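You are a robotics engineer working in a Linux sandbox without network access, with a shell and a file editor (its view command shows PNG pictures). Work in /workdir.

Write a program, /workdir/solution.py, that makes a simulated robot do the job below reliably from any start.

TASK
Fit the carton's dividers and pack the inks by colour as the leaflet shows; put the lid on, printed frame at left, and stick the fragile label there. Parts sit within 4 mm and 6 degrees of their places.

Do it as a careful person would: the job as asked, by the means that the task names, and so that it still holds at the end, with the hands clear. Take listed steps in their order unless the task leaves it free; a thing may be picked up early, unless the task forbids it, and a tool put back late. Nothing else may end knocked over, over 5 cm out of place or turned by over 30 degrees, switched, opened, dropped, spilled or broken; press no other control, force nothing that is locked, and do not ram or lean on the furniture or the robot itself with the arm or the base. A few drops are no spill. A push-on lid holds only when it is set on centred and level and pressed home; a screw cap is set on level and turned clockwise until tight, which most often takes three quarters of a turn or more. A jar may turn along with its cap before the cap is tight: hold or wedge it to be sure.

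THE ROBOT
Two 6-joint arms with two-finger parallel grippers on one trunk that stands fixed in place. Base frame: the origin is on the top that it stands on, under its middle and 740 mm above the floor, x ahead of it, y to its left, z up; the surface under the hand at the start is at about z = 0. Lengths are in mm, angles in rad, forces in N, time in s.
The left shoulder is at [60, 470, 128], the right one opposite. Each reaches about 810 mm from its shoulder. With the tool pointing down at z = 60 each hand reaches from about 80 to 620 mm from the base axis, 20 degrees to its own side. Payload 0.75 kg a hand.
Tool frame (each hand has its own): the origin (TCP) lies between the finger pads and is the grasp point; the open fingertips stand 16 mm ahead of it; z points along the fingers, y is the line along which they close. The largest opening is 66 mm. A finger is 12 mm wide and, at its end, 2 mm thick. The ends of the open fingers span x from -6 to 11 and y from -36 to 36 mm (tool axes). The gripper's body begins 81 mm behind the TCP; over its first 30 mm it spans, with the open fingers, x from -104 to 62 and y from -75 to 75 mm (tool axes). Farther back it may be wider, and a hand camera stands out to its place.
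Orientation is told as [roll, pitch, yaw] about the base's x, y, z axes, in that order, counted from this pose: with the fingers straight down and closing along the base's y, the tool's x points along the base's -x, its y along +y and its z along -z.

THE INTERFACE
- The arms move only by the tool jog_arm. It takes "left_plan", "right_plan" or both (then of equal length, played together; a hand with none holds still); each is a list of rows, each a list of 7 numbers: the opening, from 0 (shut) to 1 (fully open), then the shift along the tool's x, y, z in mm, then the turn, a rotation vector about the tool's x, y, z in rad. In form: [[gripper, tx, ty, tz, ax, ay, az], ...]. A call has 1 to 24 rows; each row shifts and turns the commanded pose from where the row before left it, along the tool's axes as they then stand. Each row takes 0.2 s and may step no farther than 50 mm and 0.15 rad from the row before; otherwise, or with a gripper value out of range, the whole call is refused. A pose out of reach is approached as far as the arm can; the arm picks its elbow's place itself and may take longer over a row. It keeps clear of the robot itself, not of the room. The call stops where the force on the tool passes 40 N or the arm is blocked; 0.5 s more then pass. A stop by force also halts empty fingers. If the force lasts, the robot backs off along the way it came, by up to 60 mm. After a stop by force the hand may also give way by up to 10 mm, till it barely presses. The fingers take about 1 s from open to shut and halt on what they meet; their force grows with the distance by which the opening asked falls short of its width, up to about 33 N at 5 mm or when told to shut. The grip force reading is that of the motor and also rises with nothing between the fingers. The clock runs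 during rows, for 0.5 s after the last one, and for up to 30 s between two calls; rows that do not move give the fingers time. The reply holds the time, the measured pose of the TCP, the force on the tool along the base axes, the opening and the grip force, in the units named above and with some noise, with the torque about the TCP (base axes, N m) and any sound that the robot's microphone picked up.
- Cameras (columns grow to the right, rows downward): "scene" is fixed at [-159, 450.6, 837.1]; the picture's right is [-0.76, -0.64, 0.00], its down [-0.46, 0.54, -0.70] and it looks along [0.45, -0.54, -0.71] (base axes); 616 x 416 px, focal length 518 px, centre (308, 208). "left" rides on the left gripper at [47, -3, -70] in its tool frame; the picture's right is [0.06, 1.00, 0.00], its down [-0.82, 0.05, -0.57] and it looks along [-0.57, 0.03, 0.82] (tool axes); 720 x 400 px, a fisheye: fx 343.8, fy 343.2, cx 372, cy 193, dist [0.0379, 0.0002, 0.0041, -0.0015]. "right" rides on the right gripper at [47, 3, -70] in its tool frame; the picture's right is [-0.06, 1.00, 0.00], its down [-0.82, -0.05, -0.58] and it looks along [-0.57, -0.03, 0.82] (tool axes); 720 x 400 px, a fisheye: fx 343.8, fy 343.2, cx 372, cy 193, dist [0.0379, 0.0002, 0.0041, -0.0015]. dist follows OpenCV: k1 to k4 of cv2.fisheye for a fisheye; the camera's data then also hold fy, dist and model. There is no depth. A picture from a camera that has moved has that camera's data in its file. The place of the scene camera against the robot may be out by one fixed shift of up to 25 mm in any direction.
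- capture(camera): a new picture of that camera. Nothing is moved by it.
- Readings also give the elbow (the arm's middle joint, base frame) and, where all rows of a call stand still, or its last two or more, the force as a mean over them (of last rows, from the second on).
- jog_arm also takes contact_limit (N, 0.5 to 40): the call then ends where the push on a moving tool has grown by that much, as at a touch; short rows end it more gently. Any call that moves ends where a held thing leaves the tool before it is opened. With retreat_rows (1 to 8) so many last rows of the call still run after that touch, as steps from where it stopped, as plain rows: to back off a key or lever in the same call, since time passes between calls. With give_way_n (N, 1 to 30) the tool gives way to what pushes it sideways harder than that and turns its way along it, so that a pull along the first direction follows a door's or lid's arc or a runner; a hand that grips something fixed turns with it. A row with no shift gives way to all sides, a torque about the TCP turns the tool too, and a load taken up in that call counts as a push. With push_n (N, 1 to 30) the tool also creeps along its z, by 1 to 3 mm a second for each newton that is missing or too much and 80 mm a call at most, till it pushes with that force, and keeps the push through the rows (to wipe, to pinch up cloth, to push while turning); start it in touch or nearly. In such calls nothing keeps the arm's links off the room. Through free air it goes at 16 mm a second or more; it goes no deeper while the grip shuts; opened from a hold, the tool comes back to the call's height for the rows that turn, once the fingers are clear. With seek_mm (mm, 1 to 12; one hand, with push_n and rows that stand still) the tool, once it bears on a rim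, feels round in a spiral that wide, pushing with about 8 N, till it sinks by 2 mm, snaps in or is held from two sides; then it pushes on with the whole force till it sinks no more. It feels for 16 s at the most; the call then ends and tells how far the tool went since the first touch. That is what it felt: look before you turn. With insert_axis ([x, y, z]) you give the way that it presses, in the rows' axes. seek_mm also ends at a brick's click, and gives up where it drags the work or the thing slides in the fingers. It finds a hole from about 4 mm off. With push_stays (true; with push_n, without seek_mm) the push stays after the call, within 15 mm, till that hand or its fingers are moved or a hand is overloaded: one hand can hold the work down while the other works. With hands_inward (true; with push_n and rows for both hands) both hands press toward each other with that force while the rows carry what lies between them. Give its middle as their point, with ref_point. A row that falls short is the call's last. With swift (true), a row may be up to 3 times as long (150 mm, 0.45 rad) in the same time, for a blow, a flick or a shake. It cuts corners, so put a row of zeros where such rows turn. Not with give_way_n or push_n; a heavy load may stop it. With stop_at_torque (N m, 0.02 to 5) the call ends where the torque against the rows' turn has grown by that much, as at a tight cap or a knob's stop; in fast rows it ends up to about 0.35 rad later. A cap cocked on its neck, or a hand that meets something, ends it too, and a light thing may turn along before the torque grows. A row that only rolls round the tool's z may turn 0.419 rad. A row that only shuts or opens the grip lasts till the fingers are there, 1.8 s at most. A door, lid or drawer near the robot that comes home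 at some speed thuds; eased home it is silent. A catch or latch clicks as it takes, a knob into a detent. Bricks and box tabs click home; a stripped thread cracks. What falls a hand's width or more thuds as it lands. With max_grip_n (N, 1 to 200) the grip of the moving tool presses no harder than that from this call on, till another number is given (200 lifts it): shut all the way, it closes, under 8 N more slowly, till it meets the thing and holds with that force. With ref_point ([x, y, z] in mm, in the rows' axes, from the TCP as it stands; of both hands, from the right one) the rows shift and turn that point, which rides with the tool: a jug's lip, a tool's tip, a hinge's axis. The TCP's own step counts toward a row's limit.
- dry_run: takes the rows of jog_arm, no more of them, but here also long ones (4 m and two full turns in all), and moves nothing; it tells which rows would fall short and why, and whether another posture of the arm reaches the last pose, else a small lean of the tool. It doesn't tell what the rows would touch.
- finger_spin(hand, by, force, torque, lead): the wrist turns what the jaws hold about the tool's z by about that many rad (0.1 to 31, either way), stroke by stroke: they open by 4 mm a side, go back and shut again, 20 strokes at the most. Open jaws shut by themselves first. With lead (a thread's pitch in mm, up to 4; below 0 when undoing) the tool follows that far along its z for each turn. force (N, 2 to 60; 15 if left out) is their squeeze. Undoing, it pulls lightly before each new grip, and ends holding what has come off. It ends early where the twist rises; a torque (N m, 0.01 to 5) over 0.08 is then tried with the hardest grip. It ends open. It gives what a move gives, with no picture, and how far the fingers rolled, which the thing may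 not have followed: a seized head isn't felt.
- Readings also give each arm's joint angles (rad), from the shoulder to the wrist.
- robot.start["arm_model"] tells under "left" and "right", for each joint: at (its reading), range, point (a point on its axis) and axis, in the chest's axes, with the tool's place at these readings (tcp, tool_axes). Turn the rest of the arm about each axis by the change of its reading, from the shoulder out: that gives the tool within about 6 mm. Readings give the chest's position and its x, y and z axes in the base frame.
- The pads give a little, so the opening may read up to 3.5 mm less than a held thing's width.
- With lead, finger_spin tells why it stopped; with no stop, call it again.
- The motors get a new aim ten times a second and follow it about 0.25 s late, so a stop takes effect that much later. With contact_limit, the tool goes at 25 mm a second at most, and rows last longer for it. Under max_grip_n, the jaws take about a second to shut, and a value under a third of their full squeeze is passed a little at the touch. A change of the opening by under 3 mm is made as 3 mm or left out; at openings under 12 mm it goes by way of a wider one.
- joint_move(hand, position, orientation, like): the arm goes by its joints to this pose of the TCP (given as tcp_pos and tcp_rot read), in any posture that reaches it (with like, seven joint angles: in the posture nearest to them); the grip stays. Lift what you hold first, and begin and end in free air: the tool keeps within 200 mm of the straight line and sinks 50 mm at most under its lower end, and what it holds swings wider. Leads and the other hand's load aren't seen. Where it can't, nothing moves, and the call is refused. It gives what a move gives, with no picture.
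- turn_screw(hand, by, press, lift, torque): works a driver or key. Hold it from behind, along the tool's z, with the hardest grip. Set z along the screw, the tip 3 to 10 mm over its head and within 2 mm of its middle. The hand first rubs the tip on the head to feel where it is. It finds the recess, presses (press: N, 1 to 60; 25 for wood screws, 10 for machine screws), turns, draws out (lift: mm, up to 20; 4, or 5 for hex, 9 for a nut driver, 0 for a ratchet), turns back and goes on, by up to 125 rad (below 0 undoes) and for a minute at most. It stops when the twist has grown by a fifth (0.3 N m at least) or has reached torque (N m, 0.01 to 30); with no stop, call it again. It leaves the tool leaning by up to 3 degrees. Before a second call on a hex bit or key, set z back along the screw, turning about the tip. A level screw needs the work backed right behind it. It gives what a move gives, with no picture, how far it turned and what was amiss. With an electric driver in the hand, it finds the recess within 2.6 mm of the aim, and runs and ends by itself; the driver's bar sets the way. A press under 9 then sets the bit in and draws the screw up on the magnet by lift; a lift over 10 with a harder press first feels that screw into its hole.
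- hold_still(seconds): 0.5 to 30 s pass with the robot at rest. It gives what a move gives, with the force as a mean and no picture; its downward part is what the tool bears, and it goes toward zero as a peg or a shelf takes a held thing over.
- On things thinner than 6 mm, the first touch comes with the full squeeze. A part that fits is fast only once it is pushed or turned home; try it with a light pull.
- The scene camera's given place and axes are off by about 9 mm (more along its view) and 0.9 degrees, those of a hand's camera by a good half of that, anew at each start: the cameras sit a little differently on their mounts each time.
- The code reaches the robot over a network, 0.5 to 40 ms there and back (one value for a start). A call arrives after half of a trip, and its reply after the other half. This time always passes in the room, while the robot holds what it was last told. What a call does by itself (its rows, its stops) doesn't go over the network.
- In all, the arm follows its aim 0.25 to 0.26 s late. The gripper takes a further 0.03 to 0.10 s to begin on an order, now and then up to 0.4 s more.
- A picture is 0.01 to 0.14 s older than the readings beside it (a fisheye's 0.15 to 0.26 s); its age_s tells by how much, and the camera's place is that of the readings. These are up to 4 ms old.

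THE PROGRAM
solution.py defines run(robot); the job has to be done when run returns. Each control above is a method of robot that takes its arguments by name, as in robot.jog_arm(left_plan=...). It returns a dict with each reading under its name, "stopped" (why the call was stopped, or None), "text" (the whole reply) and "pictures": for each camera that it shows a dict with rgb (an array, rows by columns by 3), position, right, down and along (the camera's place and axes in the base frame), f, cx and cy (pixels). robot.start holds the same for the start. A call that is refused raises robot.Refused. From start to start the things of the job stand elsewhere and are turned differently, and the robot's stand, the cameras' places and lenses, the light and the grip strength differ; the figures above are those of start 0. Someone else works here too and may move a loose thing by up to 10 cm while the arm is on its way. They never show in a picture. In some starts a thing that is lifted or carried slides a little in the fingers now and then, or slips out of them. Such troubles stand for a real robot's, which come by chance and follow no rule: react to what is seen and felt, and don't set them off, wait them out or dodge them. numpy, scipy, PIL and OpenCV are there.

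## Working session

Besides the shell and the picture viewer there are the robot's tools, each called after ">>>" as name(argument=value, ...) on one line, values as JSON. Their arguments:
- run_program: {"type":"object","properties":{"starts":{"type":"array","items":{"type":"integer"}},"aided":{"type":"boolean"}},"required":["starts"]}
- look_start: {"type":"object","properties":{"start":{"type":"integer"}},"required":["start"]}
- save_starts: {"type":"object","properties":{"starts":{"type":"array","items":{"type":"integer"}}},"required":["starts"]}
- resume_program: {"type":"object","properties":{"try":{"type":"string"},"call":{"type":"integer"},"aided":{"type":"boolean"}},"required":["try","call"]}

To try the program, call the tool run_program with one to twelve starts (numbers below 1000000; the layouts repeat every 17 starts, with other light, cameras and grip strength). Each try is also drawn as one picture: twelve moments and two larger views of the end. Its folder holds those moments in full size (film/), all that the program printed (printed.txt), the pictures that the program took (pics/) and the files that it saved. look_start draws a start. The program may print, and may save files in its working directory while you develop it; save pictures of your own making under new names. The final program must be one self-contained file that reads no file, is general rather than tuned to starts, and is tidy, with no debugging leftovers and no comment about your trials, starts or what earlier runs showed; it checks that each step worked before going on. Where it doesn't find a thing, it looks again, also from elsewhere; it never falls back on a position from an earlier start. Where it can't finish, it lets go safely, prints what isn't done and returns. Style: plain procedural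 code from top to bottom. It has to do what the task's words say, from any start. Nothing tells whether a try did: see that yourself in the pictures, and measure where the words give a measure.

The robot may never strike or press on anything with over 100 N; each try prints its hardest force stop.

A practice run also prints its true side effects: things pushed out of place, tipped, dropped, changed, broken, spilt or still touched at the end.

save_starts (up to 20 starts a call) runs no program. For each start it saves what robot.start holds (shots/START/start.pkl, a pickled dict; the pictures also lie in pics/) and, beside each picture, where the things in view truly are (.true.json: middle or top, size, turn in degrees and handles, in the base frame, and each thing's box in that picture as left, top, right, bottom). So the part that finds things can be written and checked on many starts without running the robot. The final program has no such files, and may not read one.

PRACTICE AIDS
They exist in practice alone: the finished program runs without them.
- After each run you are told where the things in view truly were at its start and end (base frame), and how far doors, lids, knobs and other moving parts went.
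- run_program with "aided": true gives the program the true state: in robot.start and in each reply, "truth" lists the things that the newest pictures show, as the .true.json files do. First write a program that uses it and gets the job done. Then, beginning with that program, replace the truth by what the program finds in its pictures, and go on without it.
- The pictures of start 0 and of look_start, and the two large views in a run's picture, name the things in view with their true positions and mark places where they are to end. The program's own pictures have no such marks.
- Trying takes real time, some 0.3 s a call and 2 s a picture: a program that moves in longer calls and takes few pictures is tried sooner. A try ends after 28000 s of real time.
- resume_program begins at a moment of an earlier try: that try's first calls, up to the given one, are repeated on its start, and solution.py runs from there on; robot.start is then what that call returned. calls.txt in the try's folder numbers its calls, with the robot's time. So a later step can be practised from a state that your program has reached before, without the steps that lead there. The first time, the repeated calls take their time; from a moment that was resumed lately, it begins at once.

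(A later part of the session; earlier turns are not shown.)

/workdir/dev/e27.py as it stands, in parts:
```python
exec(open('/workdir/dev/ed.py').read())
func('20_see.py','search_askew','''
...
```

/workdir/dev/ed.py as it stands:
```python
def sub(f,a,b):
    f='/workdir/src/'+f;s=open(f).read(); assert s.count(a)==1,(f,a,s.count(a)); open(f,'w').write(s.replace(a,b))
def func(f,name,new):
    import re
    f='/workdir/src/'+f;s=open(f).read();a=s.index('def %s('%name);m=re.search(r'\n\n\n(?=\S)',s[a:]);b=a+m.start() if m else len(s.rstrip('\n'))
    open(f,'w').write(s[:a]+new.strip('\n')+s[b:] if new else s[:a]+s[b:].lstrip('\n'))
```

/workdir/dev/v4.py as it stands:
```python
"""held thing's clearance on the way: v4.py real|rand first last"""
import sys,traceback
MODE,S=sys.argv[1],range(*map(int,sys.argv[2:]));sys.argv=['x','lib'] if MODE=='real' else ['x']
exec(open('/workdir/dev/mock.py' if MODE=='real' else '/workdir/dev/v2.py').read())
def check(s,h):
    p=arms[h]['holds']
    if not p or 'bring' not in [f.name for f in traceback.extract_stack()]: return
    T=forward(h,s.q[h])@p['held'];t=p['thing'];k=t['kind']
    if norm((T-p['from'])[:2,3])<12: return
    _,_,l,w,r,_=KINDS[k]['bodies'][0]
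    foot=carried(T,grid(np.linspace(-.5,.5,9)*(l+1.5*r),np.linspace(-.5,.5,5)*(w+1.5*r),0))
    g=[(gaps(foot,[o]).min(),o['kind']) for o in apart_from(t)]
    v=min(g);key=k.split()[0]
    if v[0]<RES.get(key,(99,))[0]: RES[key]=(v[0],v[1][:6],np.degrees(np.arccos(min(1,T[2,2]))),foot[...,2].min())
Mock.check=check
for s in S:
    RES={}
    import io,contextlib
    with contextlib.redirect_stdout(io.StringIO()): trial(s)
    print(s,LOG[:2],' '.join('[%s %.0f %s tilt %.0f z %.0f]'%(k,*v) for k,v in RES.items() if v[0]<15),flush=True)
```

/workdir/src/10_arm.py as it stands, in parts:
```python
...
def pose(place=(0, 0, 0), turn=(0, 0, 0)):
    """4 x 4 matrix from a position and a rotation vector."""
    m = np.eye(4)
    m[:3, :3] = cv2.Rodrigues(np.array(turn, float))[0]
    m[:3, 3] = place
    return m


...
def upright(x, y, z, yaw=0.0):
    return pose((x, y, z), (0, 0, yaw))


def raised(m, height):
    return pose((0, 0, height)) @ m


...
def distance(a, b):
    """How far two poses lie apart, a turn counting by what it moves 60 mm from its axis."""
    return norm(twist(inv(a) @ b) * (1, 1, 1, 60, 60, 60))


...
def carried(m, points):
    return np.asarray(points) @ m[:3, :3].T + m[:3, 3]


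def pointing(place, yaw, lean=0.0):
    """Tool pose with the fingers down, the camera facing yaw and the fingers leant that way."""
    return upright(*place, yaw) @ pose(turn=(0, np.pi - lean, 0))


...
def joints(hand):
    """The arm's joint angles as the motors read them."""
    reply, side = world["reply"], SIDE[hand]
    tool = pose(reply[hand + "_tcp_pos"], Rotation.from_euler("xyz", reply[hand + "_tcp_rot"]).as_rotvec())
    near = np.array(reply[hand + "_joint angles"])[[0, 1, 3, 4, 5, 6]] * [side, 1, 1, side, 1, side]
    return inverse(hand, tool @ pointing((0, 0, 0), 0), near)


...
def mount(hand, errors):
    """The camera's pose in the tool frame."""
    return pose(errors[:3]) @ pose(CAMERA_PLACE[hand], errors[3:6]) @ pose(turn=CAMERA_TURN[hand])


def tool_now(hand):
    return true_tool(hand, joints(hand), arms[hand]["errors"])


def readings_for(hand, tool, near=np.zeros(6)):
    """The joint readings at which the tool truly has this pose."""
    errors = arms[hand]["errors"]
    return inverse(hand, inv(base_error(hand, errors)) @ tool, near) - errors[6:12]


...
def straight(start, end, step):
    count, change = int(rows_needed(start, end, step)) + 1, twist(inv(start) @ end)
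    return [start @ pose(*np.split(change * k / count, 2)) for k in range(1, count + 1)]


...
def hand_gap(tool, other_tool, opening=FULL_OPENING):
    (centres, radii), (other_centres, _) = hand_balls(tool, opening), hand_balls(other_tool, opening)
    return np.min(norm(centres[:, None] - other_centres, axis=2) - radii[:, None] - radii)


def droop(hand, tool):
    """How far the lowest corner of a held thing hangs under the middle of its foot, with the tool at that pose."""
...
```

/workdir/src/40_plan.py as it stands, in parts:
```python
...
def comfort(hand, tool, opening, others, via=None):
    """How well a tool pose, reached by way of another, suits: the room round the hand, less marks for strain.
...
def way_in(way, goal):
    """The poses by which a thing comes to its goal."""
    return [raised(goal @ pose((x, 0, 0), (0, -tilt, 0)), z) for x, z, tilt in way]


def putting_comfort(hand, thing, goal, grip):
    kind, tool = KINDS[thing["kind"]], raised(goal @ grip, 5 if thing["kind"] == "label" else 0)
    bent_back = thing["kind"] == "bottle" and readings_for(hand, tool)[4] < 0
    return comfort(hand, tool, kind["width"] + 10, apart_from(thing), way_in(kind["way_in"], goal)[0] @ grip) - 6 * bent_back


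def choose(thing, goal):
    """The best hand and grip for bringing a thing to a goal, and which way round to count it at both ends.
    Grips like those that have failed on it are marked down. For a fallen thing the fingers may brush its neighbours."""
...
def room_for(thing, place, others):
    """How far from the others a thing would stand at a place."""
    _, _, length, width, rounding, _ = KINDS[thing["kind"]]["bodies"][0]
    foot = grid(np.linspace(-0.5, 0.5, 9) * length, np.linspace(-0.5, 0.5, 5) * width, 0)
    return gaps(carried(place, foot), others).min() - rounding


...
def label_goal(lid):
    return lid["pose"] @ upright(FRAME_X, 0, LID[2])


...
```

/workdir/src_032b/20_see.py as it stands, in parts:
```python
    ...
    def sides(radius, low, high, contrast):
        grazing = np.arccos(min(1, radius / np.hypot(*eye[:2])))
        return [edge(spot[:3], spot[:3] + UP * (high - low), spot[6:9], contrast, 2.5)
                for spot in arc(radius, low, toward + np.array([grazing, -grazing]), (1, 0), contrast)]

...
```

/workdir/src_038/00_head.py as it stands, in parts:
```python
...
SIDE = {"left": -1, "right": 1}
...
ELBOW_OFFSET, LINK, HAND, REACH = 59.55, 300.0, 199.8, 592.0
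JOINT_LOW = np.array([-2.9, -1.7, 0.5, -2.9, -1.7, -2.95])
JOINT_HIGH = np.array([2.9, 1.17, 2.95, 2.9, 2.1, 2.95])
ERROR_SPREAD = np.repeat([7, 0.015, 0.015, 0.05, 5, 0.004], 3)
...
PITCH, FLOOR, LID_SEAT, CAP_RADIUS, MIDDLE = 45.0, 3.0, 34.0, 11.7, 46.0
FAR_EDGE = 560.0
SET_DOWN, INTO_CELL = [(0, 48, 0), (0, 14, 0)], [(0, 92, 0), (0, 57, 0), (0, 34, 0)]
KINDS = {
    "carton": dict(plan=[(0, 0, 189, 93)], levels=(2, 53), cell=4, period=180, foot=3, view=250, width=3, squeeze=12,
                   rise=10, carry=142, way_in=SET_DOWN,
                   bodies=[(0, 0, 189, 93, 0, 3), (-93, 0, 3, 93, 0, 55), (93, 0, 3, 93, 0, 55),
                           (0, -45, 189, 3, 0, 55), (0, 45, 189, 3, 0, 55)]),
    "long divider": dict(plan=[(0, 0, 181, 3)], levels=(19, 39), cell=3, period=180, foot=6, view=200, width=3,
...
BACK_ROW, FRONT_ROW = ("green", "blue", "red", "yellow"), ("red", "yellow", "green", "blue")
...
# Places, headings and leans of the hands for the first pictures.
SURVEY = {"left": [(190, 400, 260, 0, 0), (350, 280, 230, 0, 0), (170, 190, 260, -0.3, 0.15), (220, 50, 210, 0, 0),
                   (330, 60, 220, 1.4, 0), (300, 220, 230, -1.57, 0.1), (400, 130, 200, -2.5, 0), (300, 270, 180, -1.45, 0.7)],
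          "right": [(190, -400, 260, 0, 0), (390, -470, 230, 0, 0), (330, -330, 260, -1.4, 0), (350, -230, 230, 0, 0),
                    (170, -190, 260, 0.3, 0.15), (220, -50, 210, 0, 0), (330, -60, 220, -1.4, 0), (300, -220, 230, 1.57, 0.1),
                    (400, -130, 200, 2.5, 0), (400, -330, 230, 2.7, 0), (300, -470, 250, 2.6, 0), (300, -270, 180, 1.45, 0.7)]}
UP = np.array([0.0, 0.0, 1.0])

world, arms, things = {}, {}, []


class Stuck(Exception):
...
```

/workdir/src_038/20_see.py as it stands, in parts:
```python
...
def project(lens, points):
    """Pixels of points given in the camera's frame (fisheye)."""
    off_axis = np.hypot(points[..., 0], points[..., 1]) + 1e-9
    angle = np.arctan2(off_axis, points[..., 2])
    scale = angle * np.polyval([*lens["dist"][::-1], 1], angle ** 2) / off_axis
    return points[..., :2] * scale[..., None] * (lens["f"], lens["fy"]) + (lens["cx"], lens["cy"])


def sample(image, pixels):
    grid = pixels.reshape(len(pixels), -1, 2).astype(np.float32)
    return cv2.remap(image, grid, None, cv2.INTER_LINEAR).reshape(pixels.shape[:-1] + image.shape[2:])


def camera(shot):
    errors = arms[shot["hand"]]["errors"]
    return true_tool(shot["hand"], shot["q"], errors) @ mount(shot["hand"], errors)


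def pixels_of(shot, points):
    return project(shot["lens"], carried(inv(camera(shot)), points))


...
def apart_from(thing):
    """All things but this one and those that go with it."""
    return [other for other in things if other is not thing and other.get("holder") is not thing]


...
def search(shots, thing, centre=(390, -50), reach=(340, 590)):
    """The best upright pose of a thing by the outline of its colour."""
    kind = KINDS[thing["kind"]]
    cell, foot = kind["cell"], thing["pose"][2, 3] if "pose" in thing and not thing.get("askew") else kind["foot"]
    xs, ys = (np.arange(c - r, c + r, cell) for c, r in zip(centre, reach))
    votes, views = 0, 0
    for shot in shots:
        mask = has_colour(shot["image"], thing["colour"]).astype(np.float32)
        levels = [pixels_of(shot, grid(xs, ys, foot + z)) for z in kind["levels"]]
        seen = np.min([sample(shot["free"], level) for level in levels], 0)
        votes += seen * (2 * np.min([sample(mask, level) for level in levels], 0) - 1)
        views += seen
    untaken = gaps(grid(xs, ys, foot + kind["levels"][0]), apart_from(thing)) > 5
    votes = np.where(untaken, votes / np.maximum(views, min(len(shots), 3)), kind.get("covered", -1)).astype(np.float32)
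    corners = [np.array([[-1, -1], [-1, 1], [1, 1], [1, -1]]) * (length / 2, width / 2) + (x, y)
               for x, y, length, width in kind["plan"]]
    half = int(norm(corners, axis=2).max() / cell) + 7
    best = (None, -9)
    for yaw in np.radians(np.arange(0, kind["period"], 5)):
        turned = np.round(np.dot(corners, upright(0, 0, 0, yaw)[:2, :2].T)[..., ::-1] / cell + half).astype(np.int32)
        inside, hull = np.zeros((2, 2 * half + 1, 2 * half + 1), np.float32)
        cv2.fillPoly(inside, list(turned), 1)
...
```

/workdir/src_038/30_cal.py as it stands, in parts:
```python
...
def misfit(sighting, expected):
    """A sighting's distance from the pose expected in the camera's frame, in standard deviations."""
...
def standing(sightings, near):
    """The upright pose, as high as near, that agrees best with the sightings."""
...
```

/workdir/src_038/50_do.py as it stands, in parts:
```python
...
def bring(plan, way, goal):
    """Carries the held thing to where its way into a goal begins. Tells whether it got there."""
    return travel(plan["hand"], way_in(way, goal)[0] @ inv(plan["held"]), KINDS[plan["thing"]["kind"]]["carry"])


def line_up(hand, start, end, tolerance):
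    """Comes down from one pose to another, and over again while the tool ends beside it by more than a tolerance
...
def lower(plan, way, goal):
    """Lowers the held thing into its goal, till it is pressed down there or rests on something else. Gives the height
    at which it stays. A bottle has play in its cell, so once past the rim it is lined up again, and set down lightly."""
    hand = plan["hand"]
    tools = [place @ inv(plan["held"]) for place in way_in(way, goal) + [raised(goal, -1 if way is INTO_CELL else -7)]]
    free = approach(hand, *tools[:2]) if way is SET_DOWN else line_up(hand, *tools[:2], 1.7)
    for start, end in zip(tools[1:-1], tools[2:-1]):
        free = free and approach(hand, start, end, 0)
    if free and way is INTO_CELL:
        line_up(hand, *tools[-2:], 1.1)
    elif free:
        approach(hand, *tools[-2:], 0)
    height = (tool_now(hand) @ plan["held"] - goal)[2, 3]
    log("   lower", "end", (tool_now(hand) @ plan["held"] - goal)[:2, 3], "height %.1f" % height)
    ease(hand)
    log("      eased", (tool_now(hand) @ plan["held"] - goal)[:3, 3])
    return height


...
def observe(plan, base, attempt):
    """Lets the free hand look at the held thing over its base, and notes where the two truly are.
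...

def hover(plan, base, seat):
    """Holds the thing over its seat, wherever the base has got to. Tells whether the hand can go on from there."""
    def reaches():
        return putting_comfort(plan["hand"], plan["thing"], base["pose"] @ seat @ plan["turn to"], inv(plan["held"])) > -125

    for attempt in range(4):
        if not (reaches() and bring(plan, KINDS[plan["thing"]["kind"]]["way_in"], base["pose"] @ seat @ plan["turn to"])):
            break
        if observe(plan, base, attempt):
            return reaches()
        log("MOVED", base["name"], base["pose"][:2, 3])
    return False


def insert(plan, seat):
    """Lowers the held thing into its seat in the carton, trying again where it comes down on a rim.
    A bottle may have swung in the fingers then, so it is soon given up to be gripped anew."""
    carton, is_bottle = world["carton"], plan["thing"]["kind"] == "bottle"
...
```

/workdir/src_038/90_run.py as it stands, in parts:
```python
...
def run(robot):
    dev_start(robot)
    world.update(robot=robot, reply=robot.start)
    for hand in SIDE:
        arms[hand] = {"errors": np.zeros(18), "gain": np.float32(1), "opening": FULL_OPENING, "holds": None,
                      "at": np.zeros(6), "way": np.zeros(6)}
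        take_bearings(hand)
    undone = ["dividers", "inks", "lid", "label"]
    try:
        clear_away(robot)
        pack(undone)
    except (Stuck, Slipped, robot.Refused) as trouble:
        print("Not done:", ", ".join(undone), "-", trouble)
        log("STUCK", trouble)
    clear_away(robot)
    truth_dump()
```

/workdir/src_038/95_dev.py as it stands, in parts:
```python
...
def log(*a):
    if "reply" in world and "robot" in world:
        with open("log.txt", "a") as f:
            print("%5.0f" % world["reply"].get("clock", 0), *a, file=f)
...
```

```bash
cd /workdir
cat > dev/final.py <<'EOF'
"""Builds the final solution.py from src/, without the dev statements."""
import ast,glob,re,sys
text=''.join(open(f).read().strip('\n')+'\n\n\n' for f in sorted(glob.glob('/workdir/src/[0-9]*.py')) if '95_dev' not in f).rstrip('\n')+'\n'
DEV={'log','probe','keep','dump','checkpoint','truth_dump','dev_start'}
def is_dev(n):
    if isinstance(n,ast.Expr) and isinstance(n.value,ast.Call):
        return getattr(n.value.func,'id',None) in DEV or '"dbg"' in ast.get_source_segment(text,n)
    return isinstance(n,ast.For) and all(map(is_dev,n.body))
lines=text.split('\n');drop={k for k,l in enumerate(lines) if l.endswith('# DEV')}
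for n in ast.walk(ast.parse(text)):
    if is_dev(n): drop|=set(range(n.lineno-1,n.end_lineno))
out='\n'.join(l for k,l in enumerate(lines) if k not in drop)
tree=ast.parse(out)
# unused names
import builtins
top={t.id for n in tree.body if isinstance(n,ast.Assign) for t in ast.walk(n) if isinstance(t,ast.Name) and isinstance(t.ctx,ast.Store)}|{n.name for n in tree.body if isinstance(n,(ast.FunctionDef,ast.ClassDef))}|{a.asname or a.name for n in tree.body if isinstance(n,(ast.Import,ast.ImportFrom)) for a in n.names}
loads={n.id for n in ast.walk(tree) if isinstance(n,ast.Name) and isinstance(n.ctx,ast.Load)}
print('unused top:',top-loads-{'run'})
for f in tree.body:
    if isinstance(f,ast.FunctionDef):
        st={n.id for n in ast.walk(f) if isinstance(n,ast.Name) and isinstance(n.ctx,ast.Store)}|{a.arg for a in ast.walk(f) if isinstance(a,ast.arg)}|{n.name for n in ast.walk(f) if isinstance(n,(ast.FunctionDef,ast.ExceptHandler)) and n.name and n is not f}
        ld={n.id for n in ast.walk(f) if isinstance(n,ast.Name) and isinstance(n.ctx,ast.Load)}
        if st-ld-{'_'}: print('unused in',f.name,st-ld-{'_'})
        if ld-st-top-set(dir(builtins)): print('UNDEFINED in',f.name,ld-st-top-set(dir(builtins)))
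        if st&top: print('shadows in',f.name,st&top)
L=out.split('\n');print(len(L),'lines; longer than 120:',sum(len(l)>120 for l in L),'max',max(map(len,L)))
open(sys.argv[1] if sys.argv[1:] else '/workdir/solution.py','w').write(out)
EOF
python3 dev/final.py /tmp/final.py; awk 'length>120{print FILENAME": "FNR": "$0}' /tmp/final.py | cut -d: -f2-
```

```text
unused top: set()
shadows in upright {'y'}
shadows in forward {'hand'}
shadows in inverse {'hand', 'y'}
shadows in joints {'hand', 'side'}
shadows in base_error {'hand'}
shadows in true_tool {'hand'}
shadows in mount {'hand'}
shadows in tool_now {'hand'}
shadows in readings_for {'hand'}
shadows in lead {'hand'}
shadows in drive {'hand'}
shadows in take_bearings {'hand'}
shadows in swing {'hand', 'side'}
shadows in short_steps {'row', 'k'}
shadows in ease {'hand'}
shadows in straight {'k'}
shadows in postures {'hand'}
shadows in follow {'hand'}
shadows in slide {'hand'}
shadows in approach {'hand'}
shadows in lifted {'hand'}
shadows in droop {'hand'}
shadows in route {'hand'}
shadows in take_route {'k', 'hand'}
shadows in park {'hand'}
shadows in travel {'hand'}
shadows in set_fingers {'row', 'hand'}
shadows in sample {'grid'}
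shadows in capture {'hand'}
shadows in develop {'hand', 'side'}
shadows in gaps {'y'}
shadows in search {'views', 'y'}
shadows in skin {'y'}
shadows in colour_masks {'y'}
shadows in search_askew {'k'}
shadows in outline {'y', 'side'}
shadows in edge_offsets {'k'}
shadows in calibrate {'hand', 'y'}
shadows in sight_fingers {'hand'}
shadows in standing {'y'}
shadows in is_vacant {'y'}
shadows in take_pictures {'hand', 'y', 'side'}
shadows in read_table {'hand', 'y'}
shadows in comfort {'hand'}
shadows in grips {'y', 'side'}
shadows in alike {'k'}
shadows in putting_comfort {'hand'}
shadows in choose {'hand'}
shadows in carton_goal {'k', 'y'}
shadows in free_places {'y'}
shadows in viewpoint {'hand'}
shadows in views {'hand', 'side'}
shadows in find_fallen {'hand'}
shadows in look_at {'hand'}
shadows in watch {'k', 'hand'}
shadows in is_still_there {'hand'}
shadows in close_on {'hand'}
shadows in take {'hand'}
shadows in line_up {'hand'}
shadows in lower {'hand'}
shadows in let_go {'hand'}
shadows in recover {'hand'}
shadows in observe {'hand'}
shadows in is_seated {'hand', 'y'}
shadows in fit_in {'hand'}
shadows in pack_inks {'k', 'y'}
shadows in pressing {'hand', 'y'}
shadows in press {'hand'}
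shadows in rub_down {'hand', 'y'}
shadows in stick_label {'hand'}
shadows in clear_away {'hand'}
shadows in run {'hand'}
1564 lines; longer than 120: 47 max 141
 28: # One finger in the tool frame, y counted from its pad: its silhouette, the rim of what it hides, and balls that hold it.
 50:                          way_in=[(0, 100, 0.2), (0, 72, 0.2), (0, 56, 0.2), (-3, 53, 0.12), (-6, 49, 0.05), (-8, 42, 0.02)]),
 57:                 rise=10, carry=174, way_in=[(0, 61, 0), (0, 26, 0)], bodies=[(0, 0, 198, 102, 0, 50), (0, 0, 64, 10, 0, 75)]),
 76: CELLS = [((k - 1.5) * PITCH, y * PITCH, row[k]) for row, y in ((BACK_ROW, 0.5), (FRONT_ROW, -0.5)) for k in (3, 2, 1, 0)]
 93:                    (330, 60, 220, 1.4, 0), (300, 220, 230, -1.57, 0.1), (400, 130, 200, -2.5, 0), (300, 270, 180, -1.45, 0.7)],
 95:                     (170, -190, 260, 0.3, 0.15), (220, -50, 210, 0, 0), (330, -60, 220, -1.4, 0), (300, -220, 230, 1.57, 0.1),
 96:                     (400, -130, 200, 2.5, 0), (400, -330, 230, 2.7, 0), (300, -470, 250, 2.6, 0), (300, -270, 180, 1.45, 0.7)]}
 237:     if arm["holds"] and ("left the tool" in str(stopped) or world["reply"][hand + "_opening"] < 0.4 * arm["holds"]["width"] - 0.3):
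 255:             hand=hand, position=tool[:3, 3].tolist(), orientation=Rotation.from_matrix(tool[:3, :3]).as_euler("xyz").tolist(),
 349:                   for tool, near in ((tool_now(hand), joints(hand)), (target, np.zeros(6)), (target, np.full(6, np.pi))))
 519:     """Points all over a bottle or the lid, their outward normals, the colours that it has, and which of them each point has."""
 522:         faces = [(0.94 * spot + 0.06 * out, out) for out in cube[norm(cube, axis=1) == 1] for spot in cube[cube @ out == 1]]
 524:         rows += [[*((spot + UP) * LID / 2 + 10 * out), *(-spot[2] * out), 2] for spot, out in faces if spot[2] and not out[2]]
 525:         rows, colours = np.array(rows + [[x, 0, 75, *UP, 1] for x in (-26, -13, 0, 13, 26)]), ("white", "black", "tinted")
 527:         rings = [(9, 78, 1), (11.7, 76.5, 1), (11.7, 69, 1), (11.7, 62.5, 1), (17, 47, 2), (19, 38, 1), (19, 34.5, 1), (19, 30, 0),
 529:         rows = np.array([[radius * x, radius * y, z, *(UP if radius < 10 else (x, y, 0.4 * (z > 40))), colour] for radius, z, colour in rings
 543:         shares = np.einsum("kn,knc,nc->kc", facing, sample(mask, pixels_of(shot, spots)), painted) / (facing @ painted + 0.3)
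 545:     lowest, solid = spots[..., 2].min(1), [other for other in apart_from(thing) if other["kind"] not in ("label", "bottle")]
 554:             corners = [(x * (length / 2 + rounding), y * (width / 2 + rounding), z * height) for x in (-1, 1) for y in (-1, 1)
 556:             cv2.fillConvexPoly(masks, cv2.convexHull(pixels_of(shot, carried(other["pose"], corners)).astype(np.int32)), 0)
 565:     flat = Rotation.from_rotvec(chance.uniform(0, 2 * np.pi, (24000, 1)) * UP) * Rotation.from_rotvec((0, 0 if is_lid else np.pi / 2, 0))
 568:                     np.c_[chance.normal(last, spread, (24000, 2)), chance.uniform(*(MIDDLE, 130) if is_lid else (19, 22), 24000)]]
 587:     return np.all(np.abs(carried(inv(thing["pose"]), point)[:2]) < np.divide(KINDS[thing["kind"]]["plan"][0][2:], 2) + margin)
 678:     profile = np.einsum("nsc,nc->ns", sum(sample(shot["image"], line + k * across) for k in (-1.5, 0, 1.5)) / 3, edges[:, 9:])
 700:         fall = np.einsum("knc,nc->kn", sample(image, pixels - blur * normals) - sample(image, pixels + blur * normals), edges[:, 9:])
 709:         slopes = [np.sum((project(shot["lens"], carried(seen_as @ pose(*np.split(step, 2)), edges[:, :3])) - pixels) * normals, 1)
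 729:         sighting["weight"] = inv(np.linalg.cholesky(sighting["covariance"] + sway @ sway.T + np.diag([0.3] * 3 + [4e-6] * 3)))
 752:     values = np.r_[arms["left"]["errors"] / ERROR_SPREAD, arms["right"]["errors"] / ERROR_SPREAD, np.zeros(3 * len(marks))]
 786:         return np.concatenate([misfit(sighting, inv(camera(sighting["shot"])) @ near @ upright(*values[:2], 0, values[2]))
 945:                  gripping((-10 * side, -28, 12), side * (yaw + 0.016 - np.pi / 2) + np.pi / 2, 1.15, roll), 4 * yaw + 40 * (1.4 - lean))
 946:                 for side in (1, -1) for yaw in (0.3, 0.55, 0.8, 1.05) for lean in (1.4, 1.22) for roll in (-np.pi / 2, np.pi / 2)]
 981:     return comfort(hand, tool, kind["width"] + 10, apart_from(thing), way_in(kind["way_in"], goal)[0] @ grip) - 6 * bent_back
 1021:     marks = [min(room_for(carton, place, apart_from(carton)), 25) - norm(place[:2, 3] - (260, -15)) / 8 for place in places]
 1040:     places = [upright(x, y, 0, yaw) for x in range(140, 441, 30) for y in range(-460, 221, 30) for yaw in np.arange(8) * np.pi / 4]
 1041:     return sorted((place for place in places if room_for(thing, place, others) > room), key=lambda place: distance(place, thing["pose"]))
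 1062:     return pointing(point, yaw, lean) @ pose(-carried(mount(hand, arms[hand]["errors"]), reach * np.array([0, -0.1, 1])))
 1066:     """Takes pictures of a point, as many as are asked for: from close by, then from farther off and from other sides."""
 1071:         marks = [comfort(hand, tool, FULL_OPENING, things) - 5 * abs(turn) - 14 * lean for tool, (turn, lean) in zip(tools, ways)]
 1077:     """Whether several pictures show a thing standing upright on the table, the mat or the carton's floor. Notes where."""
 1138:     return bool(sighting) and sighting["fit"] > 0.55 and distance(standing([sighting], thing["pose"]), thing["pose"]) < 6
 1142:     """Brings the open fingers round the thing, with or without a last check, and shuts them. Tells whether they hold it."""
 1208:     at which it stays. A bottle has play in its cell, so once past the rim it is lined up again, and set down lightly."""
 1326:         return putting_comfort(plan["hand"], plan["thing"], base["pose"] @ seat @ plan["turn to"], inv(plan["held"])) > -125
 1329:         if not (reaches() and bring(plan, KINDS[plan["thing"]["kind"]]["way_in"], base["pose"] @ seat @ plan["turn to"])):
 1443:     return max(ways, key=lambda tools: min(comfort(hand, raised(tool, 10), 0, others) + min(hand_gap(tool, other_tool, 6), 25)
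 1464:             line_up(plan["hand"], *(place @ inv(plan["held"]) for place in way_in(KINDS["label"]["way_in"], label_goal(lid))), 1.1)
 1487:     """One hand lays the label in the lid's frame and the other pins it while the first lets go; then it is pressed on."""
```

```bash
cd /workdir && python3 dev/final.py /tmp/before.py >/dev/null && cat > /tmp/wrap.py <<'EOF'
exec(open('/workdir/dev/ed.py').read())
H,A,S,C,P,D,L,R='00_head.py 10_arm.py 20_see.py 30_cal.py 40_plan.py 50_do.py 60_label.py 90_run.py'.split()
sub(H,'# One finger in the tool frame, y counted from its pad: its silhouette, the rim of what it hides, and balls that hold it.',
      '# A finger in the tool frame, y counted from its pad: its silhouette, the rim of what it hides, and balls that hold it.')
sub(H,'''way_in=[(0, 100, 0.2), (0, 72, 0.2), (0, 56, 0.2), (-3, 53, 0.12), (-6, 49, 0.05), (-8, 42, 0.02)]),''',
      '''way_in=[(0, 100, 0.2), (0, 72, 0.2), (0, 56, 0.2), (-3, 53, 0.12), (-6, 49, 0.05),
                                 (-8, 42, 0.02)]),''')
sub(H,'''way_in=[(0, 61, 0), (0, 26, 0)], bodies=''','''way_in=[(0, 61, 0), (0, 26, 0)],
                bodies=''')
sub(H,'''row[k]) for row, y in ((BACK_ROW, 0.5), (FRONT_ROW, -0.5)) for k''','''row[k])
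         for row, y in ((BACK_ROW, 0.5), (FRONT_ROW, -0.5)) for k''')
s=open('/workdir/src/'+H).read();a=s.index('SURVEY = ');b=s.index('UP = np')
sub(H,s[a:b],'''SURVEY = {
    "left": [(190, 400, 260, 0, 0), (350, 280, 230, 0, 0), (170, 190, 260, -0.3, 0.15), (220, 50, 210, 0, 0),
             (330, 60, 220, 1.4, 0), (300, 220, 230, -1.57, 0.1), (400, 130, 200, -2.5, 0),
             (300, 270, 180, -1.45, 0.7)],
    "right": [(190, -400, 260, 0, 0), (390, -470, 230, 0, 0), (330, -330, 260, -1.4, 0), (350, -230, 230, 0, 0),
              (170, -190, 260, 0.3, 0.15), (220, -50, 210, 0, 0), (330, -60, 220, -1.4, 0), (300, -220, 230, 1.57, 0.1),
              (400, -130, 200, 2.5, 0), (400, -330, 230, 2.7, 0), (300, -470, 250, 2.6, 0),
              (300, -270, 180, 1.45, 0.7)],
}
''')
sub(A,'''in str(stopped) or world["reply"]''','''in str(stopped)
                         or world["reply"]''')
sub(A,'''            hand=hand, position=tool[:3, 3].tolist(), orientation=Rotation''','''            hand=hand, position=tool[:3, 3].tolist(),
            orientation=Rotation''')
sub(A,'''                  for tool, near in ((tool_now(hand), joints(hand)), (target, np.zeros(6)), (target, np.full(6, np.pi))))''',
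'''                  for tool, near in ((tool_now(hand), joints(hand)), (target, np.zeros(6)),
                                     (target, np.full(6, np.pi))))''')
sub(S,'''cube[norm(cube, axis=1) == 1] for spot in''','''cube[norm(cube, axis=1) == 1]
                 for spot in''')
sub(S,'''*(-spot[2] * out), 2] for spot, out in faces''','''*(-spot[2] * out), 2]
                 for spot, out in faces''')
sub(S,'''cv2.fillConvexPoly(masks, cv2.convexHull(pixels_of(shot, carried(other["pose"], corners)).astype(np.int32)), 0)''',
'''pixels = pixels_of(shot, carried(other["pose"], corners))
            cv2.fillConvexPoly(masks, cv2.convexHull(pixels.astype(np.int32)), 0)''')
sub(S,'''z * height) for x in (-1, 1) for y in (-1, 1)
                       for z in (0, 1) for _,''','''z * height)
                       for x in (-1, 1) for y in (-1, 1) for z in (0, 1)
                       for _,''')
sub(S,'''    """Points all over a bottle or the lid, their outward normals, the colours that it has, and which of them each point has."""''',
'''    """Points all over a bottle or the lid, their outward normals, its colours, and which of these each point has."""''')
sub(S,'''        rows, colours = np.array(rows + [[x, 0, 75, *UP, 1] for x in (-26, -13, 0, 13, 26)]), ("white", "black", "tinted")
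''','''        rows = np.array(rows + [[x, 0, 75, *UP, 1] for x in (-26, -13, 0, 13, 26)])
        colours = ("white", "black", "tinted")
''')
sub(S,'''(17, 47, 2), (19, 38, 1), (19, 34.5, 1), (19, 30, 0),
                 (19, 22, 0),''','''(17, 47, 2), (19, 38, 1),
                 (19, 34.5, 1), (19, 30, 0), (19, 22, 0),''')
sub(S,'''0.4 * (z > 40))), colour] for radius, z, colour in rings
''','''0.4 * (z > 40))), colour]
                         for radius, z, colour in rings
''')
sub(S,'''        shares = np.einsum("kn,knc,nc->kc", facing, sample(mask, pixels_of(shot, spots)), painted) / (facing @ painted + 0.3)
        total += shares.prod(1)
    lowest, solid = spots[..., 2].min(1), [other for other in apart_from(thing) if other["kind"] not in ("label", "bottle")]
''','''        matching = np.einsum("kn,knc,nc->kc", facing, sample(mask, pixels_of(shot, spots)), painted)
        total += np.prod(matching / (facing @ painted + 0.3), 1)
    lowest = spots[..., 2].min(1)
    solid = [other for other in apart_from(thing) if other["kind"] not in ("label", "bottle")]
''')
sub(S,'''    flat = Rotation.from_rotvec(chance.uniform(0, 2 * np.pi, (24000, 1)) * UP) * Rotation.from_rotvec((0, 0 if is_lid else np.pi / 2, 0))
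''','''    tilt, heights = (0, (MIDDLE, 130)) if is_lid else (np.pi / 2, (19, 22))
    flat = Rotation.from_rotvec(chance.uniform(0, 2 * np.pi, (24000, 1)) * UP) * Rotation.from_rotvec((0, tilt, 0))
''')
sub(S,'chance.uniform(*(MIDDLE, 130) if is_lid else (19, 22), 24000)','chance.uniform(*heights, 24000)')
sub(S,'''    return np.all(np.abs(carried(inv(thing["pose"]), point)[:2]) < np.divide(KINDS[thing["kind"]]["plan"][0][2:], 2) + margin)''',
'''    half = np.divide(KINDS[thing["kind"]]["plan"][0][2:], 2)
    return np.all(np.abs(carried(inv(thing["pose"]), point)[:2]) < half + margin)''')
sub(S,'''    profile = np.einsum("nsc,nc->ns", sum(sample(shot["image"], line + k * across) for k in (-1.5, 0, 1.5)) / 3, edges[:, 9:])
''','''    colours = sum(sample(shot["image"], line + k * across) for k in (-1.5, 0, 1.5)) / 3
    profile = np.einsum("nsc,nc->ns", colours, edges[:, 9:])
''')
sub(S,'''        fall = np.einsum("knc,nc->kn", sample(image, pixels - blur * normals) - sample(image, pixels + blur * normals), edges[:, 9:])
''','''        change = sample(image, pixels - blur * normals) - sample(image, pixels + blur * normals)
        fall = np.einsum("knc,nc->kn", change, edges[:, 9:])
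''')
sub(S,'''        slopes = [np.sum((project(shot["lens"], carried(seen_as @ pose(*np.split(step, 2)), edges[:, :3])) - pixels) * normals, 1)
                  for step in 1e-4 * np.eye(6)]
''','''        nudged = [carried(seen_as @ pose(*np.split(step, 2)), edges[:, :3]) for step in 1e-4 * np.eye(6)]
        slopes = [np.sum((project(shot["lens"], points) - pixels) * normals, 1) for points in nudged]
''')
sub(S,'''    grid = pixels.reshape(len(pixels), -1, 2).astype(np.float32)
    return cv2.remap(image, grid, None''','''    """The picture's values at these pixels."""
    places = pixels.reshape(len(pixels), -1, 2).astype(np.float32)
    return cv2.remap(image, places, None''')
sub(S,'votes, views = 0, 0','votes, count = 0, 0');sub(S,'views += seen','count += seen');sub(S,'np.maximum(views, min','np.maximum(count, min')
sub(C,'''        sighting["weight"] = inv(np.linalg.cholesky(sighting["covariance"] + sway @ sway.T + np.diag([0.3] * 3 + [4e-6] * 3)))
''','''        covariance = sighting["covariance"] + sway @ sway.T + np.diag([0.3] * 3 + [4e-6] * 3)
        sighting["weight"] = inv(np.linalg.cholesky(covariance))
''')
sub(C,'''    values = np.r_[arms["left"]["errors"] / ERROR_SPREAD, arms["right"]["errors"] / ERROR_SPREAD, np.zeros(3 * len(marks))]''',
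'''    values = np.concatenate([arms[hand]["errors"] / ERROR_SPREAD for hand in SIDE] + [np.zeros(3 * len(marks))])''')
sub(C,'''        return np.concatenate([misfit(sighting, inv(camera(sighting["shot"])) @ near @ upright(*values[:2], 0, values[2]))
                               for sighting in sightings] + [[values[2]]])
''','''        place = near @ upright(*values[:2], 0, values[2])
        return np.concatenate([misfit(seen, inv(camera(seen["shot"])) @ place) for seen in sightings] + [[values[2]]])

''')
sub(P,'''1.15, roll), 4 * yaw + 40 * (1.4 - lean))
                for side in (1, -1) for yaw in (0.3, 0.55, 0.8, 1.05) for lean in (1.4, 1.22) for roll in''','''1.15, roll),
                 4 * yaw + 40 * (1.4 - lean))
                for side in (1, -1) for yaw in (0.3, 0.55, 0.8, 1.05) for lean in (1.4, 1.22)
                for roll in''')
func(P,'putting_comfort','''
def putting_comfort(hand, thing, goal, grip):
    """How well a grip suits for putting a thing at a goal. A wrist that is bent back holds a bottle less steadily."""
    kind, tool = KINDS[thing["kind"]], raised(goal @ grip, 5 if thing["kind"] == "label" else 0)
    via = way_in(kind["way_in"], goal)[0] @ grip
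    bent_back = thing["kind"] == "bottle" and readings_for(hand, tool)[4] < 0
    return comfort(hand, tool, kind["width"] + 10, apart_from(thing), via) - 6 * bent_back
''')
sub(P,'''norm(place[:2, 3] - (260, -15)) / 8 for place in places]''','''norm(place[:2, 3] - EASY_REACH) / 8
             for place in places]''')
sub(H,'FAR_EDGE = 560.0\n','')
sub(H,'JOINT_LOW =','FAR_EDGE, EASY_REACH = 560.0, (260, -15)\nJOINT_LOW =')
sub(P,'''for y in range(-460, 221, 30) for yaw in np.arange(8) * np.pi / 4]
    return sorted((place for place in places if room_for(thing, place, others) > room), key=lambda place: distance(place, thing["pose"]))''',
'''for y in range(-460, 221, 30)
              for yaw in np.arange(8) * np.pi / 4]
    return sorted((place for place in places if room_for(thing, place, others) > room),
                  key=lambda place: distance(place, thing["pose"]))''')
sub(P,'''    return pointing(point, yaw, lean) @ pose(-carried(mount(hand, arms[hand]["errors"]), reach * np.array([0, -0.1, 1])))''',
'''    ahead = carried(mount(hand, arms[hand]["errors"]), reach * np.array([0, -0.1, 1]))
    return pointing(point, yaw, lean) @ pose(-ahead)''')
sub(P,'"""Takes pictures of a point, as many as are asked for: from close by, then from farther off and from other sides."""',
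      '"""Takes pictures of a point, as many as are asked for: from close by, then from farther off and other sides."""')
sub(P,'''- 14 * lean for tool, (turn''','''- 14 * lean
                 for tool, (turn''')
sub(P,'''"""Whether several pictures show a thing standing upright on the table, the mat or the carton's floor. Notes where."""''',
      '''"""Whether several pictures show a thing upright on the table, the mat or the carton's floor. Notes where."""''')
sub(D,'''    return bool(sighting) and sighting["fit"] > 0.55 and distance(standing([sighting], thing["pose"]), thing["pose"]) < 6''',
'''    if not sighting or sighting["fit"] <= 0.55:
        return False
    return distance(standing([sighting], thing["pose"]), thing["pose"]) < 6''')
sub(D,'''"""Brings the open fingers round the thing, with or without a last check, and shuts them. Tells whether they hold it."""''',
      '''"""Brings the open fingers round the thing, with or without a last check, and shuts them.
    Tells whether they hold it."""''')
sub(D,'''"""Lowers the held thing into its goal, till it is pressed down there or rests on something else. Gives the height
    at which it stays. A bottle has play in its cell, so once past the rim it is lined up again, and set down lightly."""''',
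'''"""Lowers the held thing into its goal, till it is pressed down there or rests on something else, and gives the
    height at which it stays. A bottle has play in its cell, so past the rim it is lined up again, and set down
    lightly."""''')
func(D,'hover','''
def hover(plan, base, seat):
    """Holds the thing over its seat, wherever the base has got to. Tells whether the hand can go on from there."""
    def goal():
        return base["pose"] @ seat @ plan["turn to"]

    def reaches():
        return putting_comfort(plan["hand"], plan["thing"], goal(), inv(plan["held"])) > -125

    for attempt in range(4):
        if not (reaches() and bring(plan, KINDS[plan["thing"]["kind"]]["way_in"], goal())):
            break
        if observe(plan, base, attempt):
            return reaches()
        log("MOVED", base["name"], base["pose"][:2, 3])
    return False
''')
sub(L,'''    return max(ways, key=lambda tools: min(comfort(hand, raised(tool, 10), 0, others) + min(hand_gap(tool, other_tool, 6), 25)
                                           for tool in tools))''','''    marks = [min(comfort(hand, raised(tool, 10), 0, others) + min(hand_gap(tool, other_tool, 6), 25) for tool in tools)
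             for tools in ways]
    return ways[np.argmax(marks)]''')
sub(L,'''            line_up(plan["hand"], *(place @ inv(plan["held"]) for place in way_in(KINDS["label"]["way_in"], label_goal(lid))), 1.1)
''','''            above, laid = (place @ inv(plan["held"]) for place in way_in(KINDS["label"]["way_in"], label_goal(lid)))
            line_up(plan["hand"], above, laid, 1.1)
''')
sub(L,'''"""One hand lays the label in the lid's frame and the other pins it while the first lets go; then it is pressed on."""''',
      '''"""One hand lays the label in the lid's frame, the other pins it while the first lets go; then it is pressed on."""''')
EOF
python3 /tmp/wrap.py && sed -i "s/^        if st&top: print.*$//" dev/final.py && python3 dev/final.py /tmp/final.py; awk 'length>120{print FNR": "$0}' /tmp/final.py; python3 - <<'EOF'
import ast
t=ast.parse(open('/tmp/final.py').read())
print([f.name for f in t.body if isinstance(f,ast.FunctionDef) and not ast.get_docstring(f)])
EOF
```

```text
unused top: set()
1606 lines; longer than 120: 0 max 120
['upright', 'raised', 'heading', 'wrapped', 'carried', 'forward', 'within_limits', 'base_error', 'tool_now', 'rows_needed', 'straight', 'hand_gap', 'take_route', 'park', 'camera', 'pixels_of', 'grid', 'capture', 'has_colour', 'middle_of', 'divider_edges', 'good_sightings', 'take_pictures', 'label_goal', 'let_go', 'survey', 'run']
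```

```bash
cd /workdir && cat > /tmp/doc.py <<'EOF'
exec(open('/workdir/dev/ed.py').read())
H,A,S,C,P,D,L,R='00_head.py 10_arm.py 20_see.py 30_cal.py 40_plan.py 50_do.py 60_label.py 90_run.py'.split()
import re
def doc(f,name,text):
    s=open('/workdir/src/'+f).read();m=re.search(r'^def %s\(.*\):\n'%name,s,re.M)
    open('/workdir/src/'+f,'w').write(s[:m.end()]+'    """%s"""\n'%text+s[m.end():])
sub(P,'A wrist that is bent back holds a bottle less steadily.','For a bottle, a wrist bent back is marked down.')
doc(A,'carried','Points given in the frame of a pose, in the frame outside it.')
doc(A,'forward','The tool pose at these joint angles.')
doc(A,'tool_now','Where the tool truly is now.')
doc(A,'straight','The poses that lead on from one to another in steps of that many mm.')
doc(A,'hand_gap','The room between the two hands at these tool poses.')
doc(A,'take_route','Drives along a route, swinging over the part where the wrist is straight.')
doc(S,'camera',"The camera's true pose for a picture.")
doc(S,'middle_of',"The point on a thing's axis at that share of its height.")
doc(S,'divider_edges',"A divider's edges, without its slots and the part that stands in the rack.")
doc(C,'take_pictures','Photographs the whole table with both hands, from places shifted by that many mm.')
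doc(D,'let_go','Opens the fingers a little and lifts them clear.')
doc(R,'survey','Finds all things of the job, from other places if one is missing.')
sub(R,'''    except (Stuck, Slipped, robot.Refused) as trouble:
        print("Not done''','''    except Exception as trouble:  # Whatever stops the job, the hands are to let go safely.
        print("Not done''')
sub(R,'log("STUCK", trouble)','log("STUCK", repr(trouble), __import__("traceback").format_exc()[-600:])')
EOF
python3 /tmp/doc.py && python3 dev/final.py /tmp/final.py && export OMP_NUM_THREADS=1 OPENBLAS_NUM_THREADS=1 && python3 dev/mock.py 5 13 && python3 dev/z12.py | tail -4; cat dev/off.py; diff <(python3 -c "
import ast;print(ast.unparse(ast.parse(open('/tmp/before.py').read())))") <(python3 -c "
import ast;print(ast.unparse(ast.parse(open('/tmp/final.py').read())))") | grep -v '"""' | grep -c '^[<>]'
```

```text
unused top: set()
1618 lines; longer than 120: 0 max 120
5 721s [] [l hand/carton lid -4@651 rub_down] [r hand/carton lid -4@610 stick_label]
13 703s [] [l hand/carton lid -4@595 stick_label] [leaflet -2@518 close_on] [r hand/carton lid -4@625 rub_down]
NOTE askew red ink bottle 5 fit 3.00 [ 465.31 -528.17   19.  ] tilt 90
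NOTE askew blue ink bottle 5 fit 3.00 [ 161.27 -128.75   19.  ] tilt 9
NOTE askew red ink bottle 5 fit 3.00 [ 465.31 -528.17   19.  ] tilt 90
NOTE askew carton lid 5 fit 3.00 [532.31 140.32  42.26] tilt 17 yaw 15
import pickle,sys,time,glob
exec(''.join(open(f).read() for f in sorted(glob.glob('/workdir/src/[0-3]*.py'))))
np.set_printoptions(precision=2,suppress=True,linewidth=220)
def load(s):
    D=pickle.load(open(glob.glob(f'/workdir/runs/*_start{s}/data.pkl')[-1] if isinstance(s,str) else f'/workdir/runs/009_start{s}/data.pkl','rb'))
    for h in SIDE: arms[h]=dict(errors=np.zeros(18),gain=np.ones(3,np.float32))
    for x in D['shots']: x['lens']=x.pop('pic')
    return D['shots'],D['truth']
def draw(shot,sightings,scale=2):
    im=cv2.resize(shot['image'].clip(0,255).astype(np.uint8),None,fx=scale,fy=scale,interpolation=cv2.INTER_CUBIC)
    for g in sightings:
        e,p,n,_=edge_pixels(shot,g['thing'],g['seen_as'])
        if len(e)<2: continue
        o,f=edge_offsets(shot,e,p,n,2)
        for u,k in zip(p,f&(abs(o)<1)): cv2.circle(im,tuple(((u+.5)*scale-.5).round().astype(int).tolist()),1,(255,0,255) if k else (0,255,255),-1)
    return im[::-1,::-1]
def show(ims,cols,scale=1,name='a'):
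    ims=[cv2.resize(i,None,fx=scale,fy=scale,interpolation=cv2.INTER_AREA) for i in ims]
    while len(ims)%cols: ims.append(ims[0]*0)
    cv2.imwrite(f'/workdir/view/{name}.png',np.vstack([np.hstack(ims[k:k+cols]) for k in range(0,len(ims),cols)])[...,::-1])
78
```

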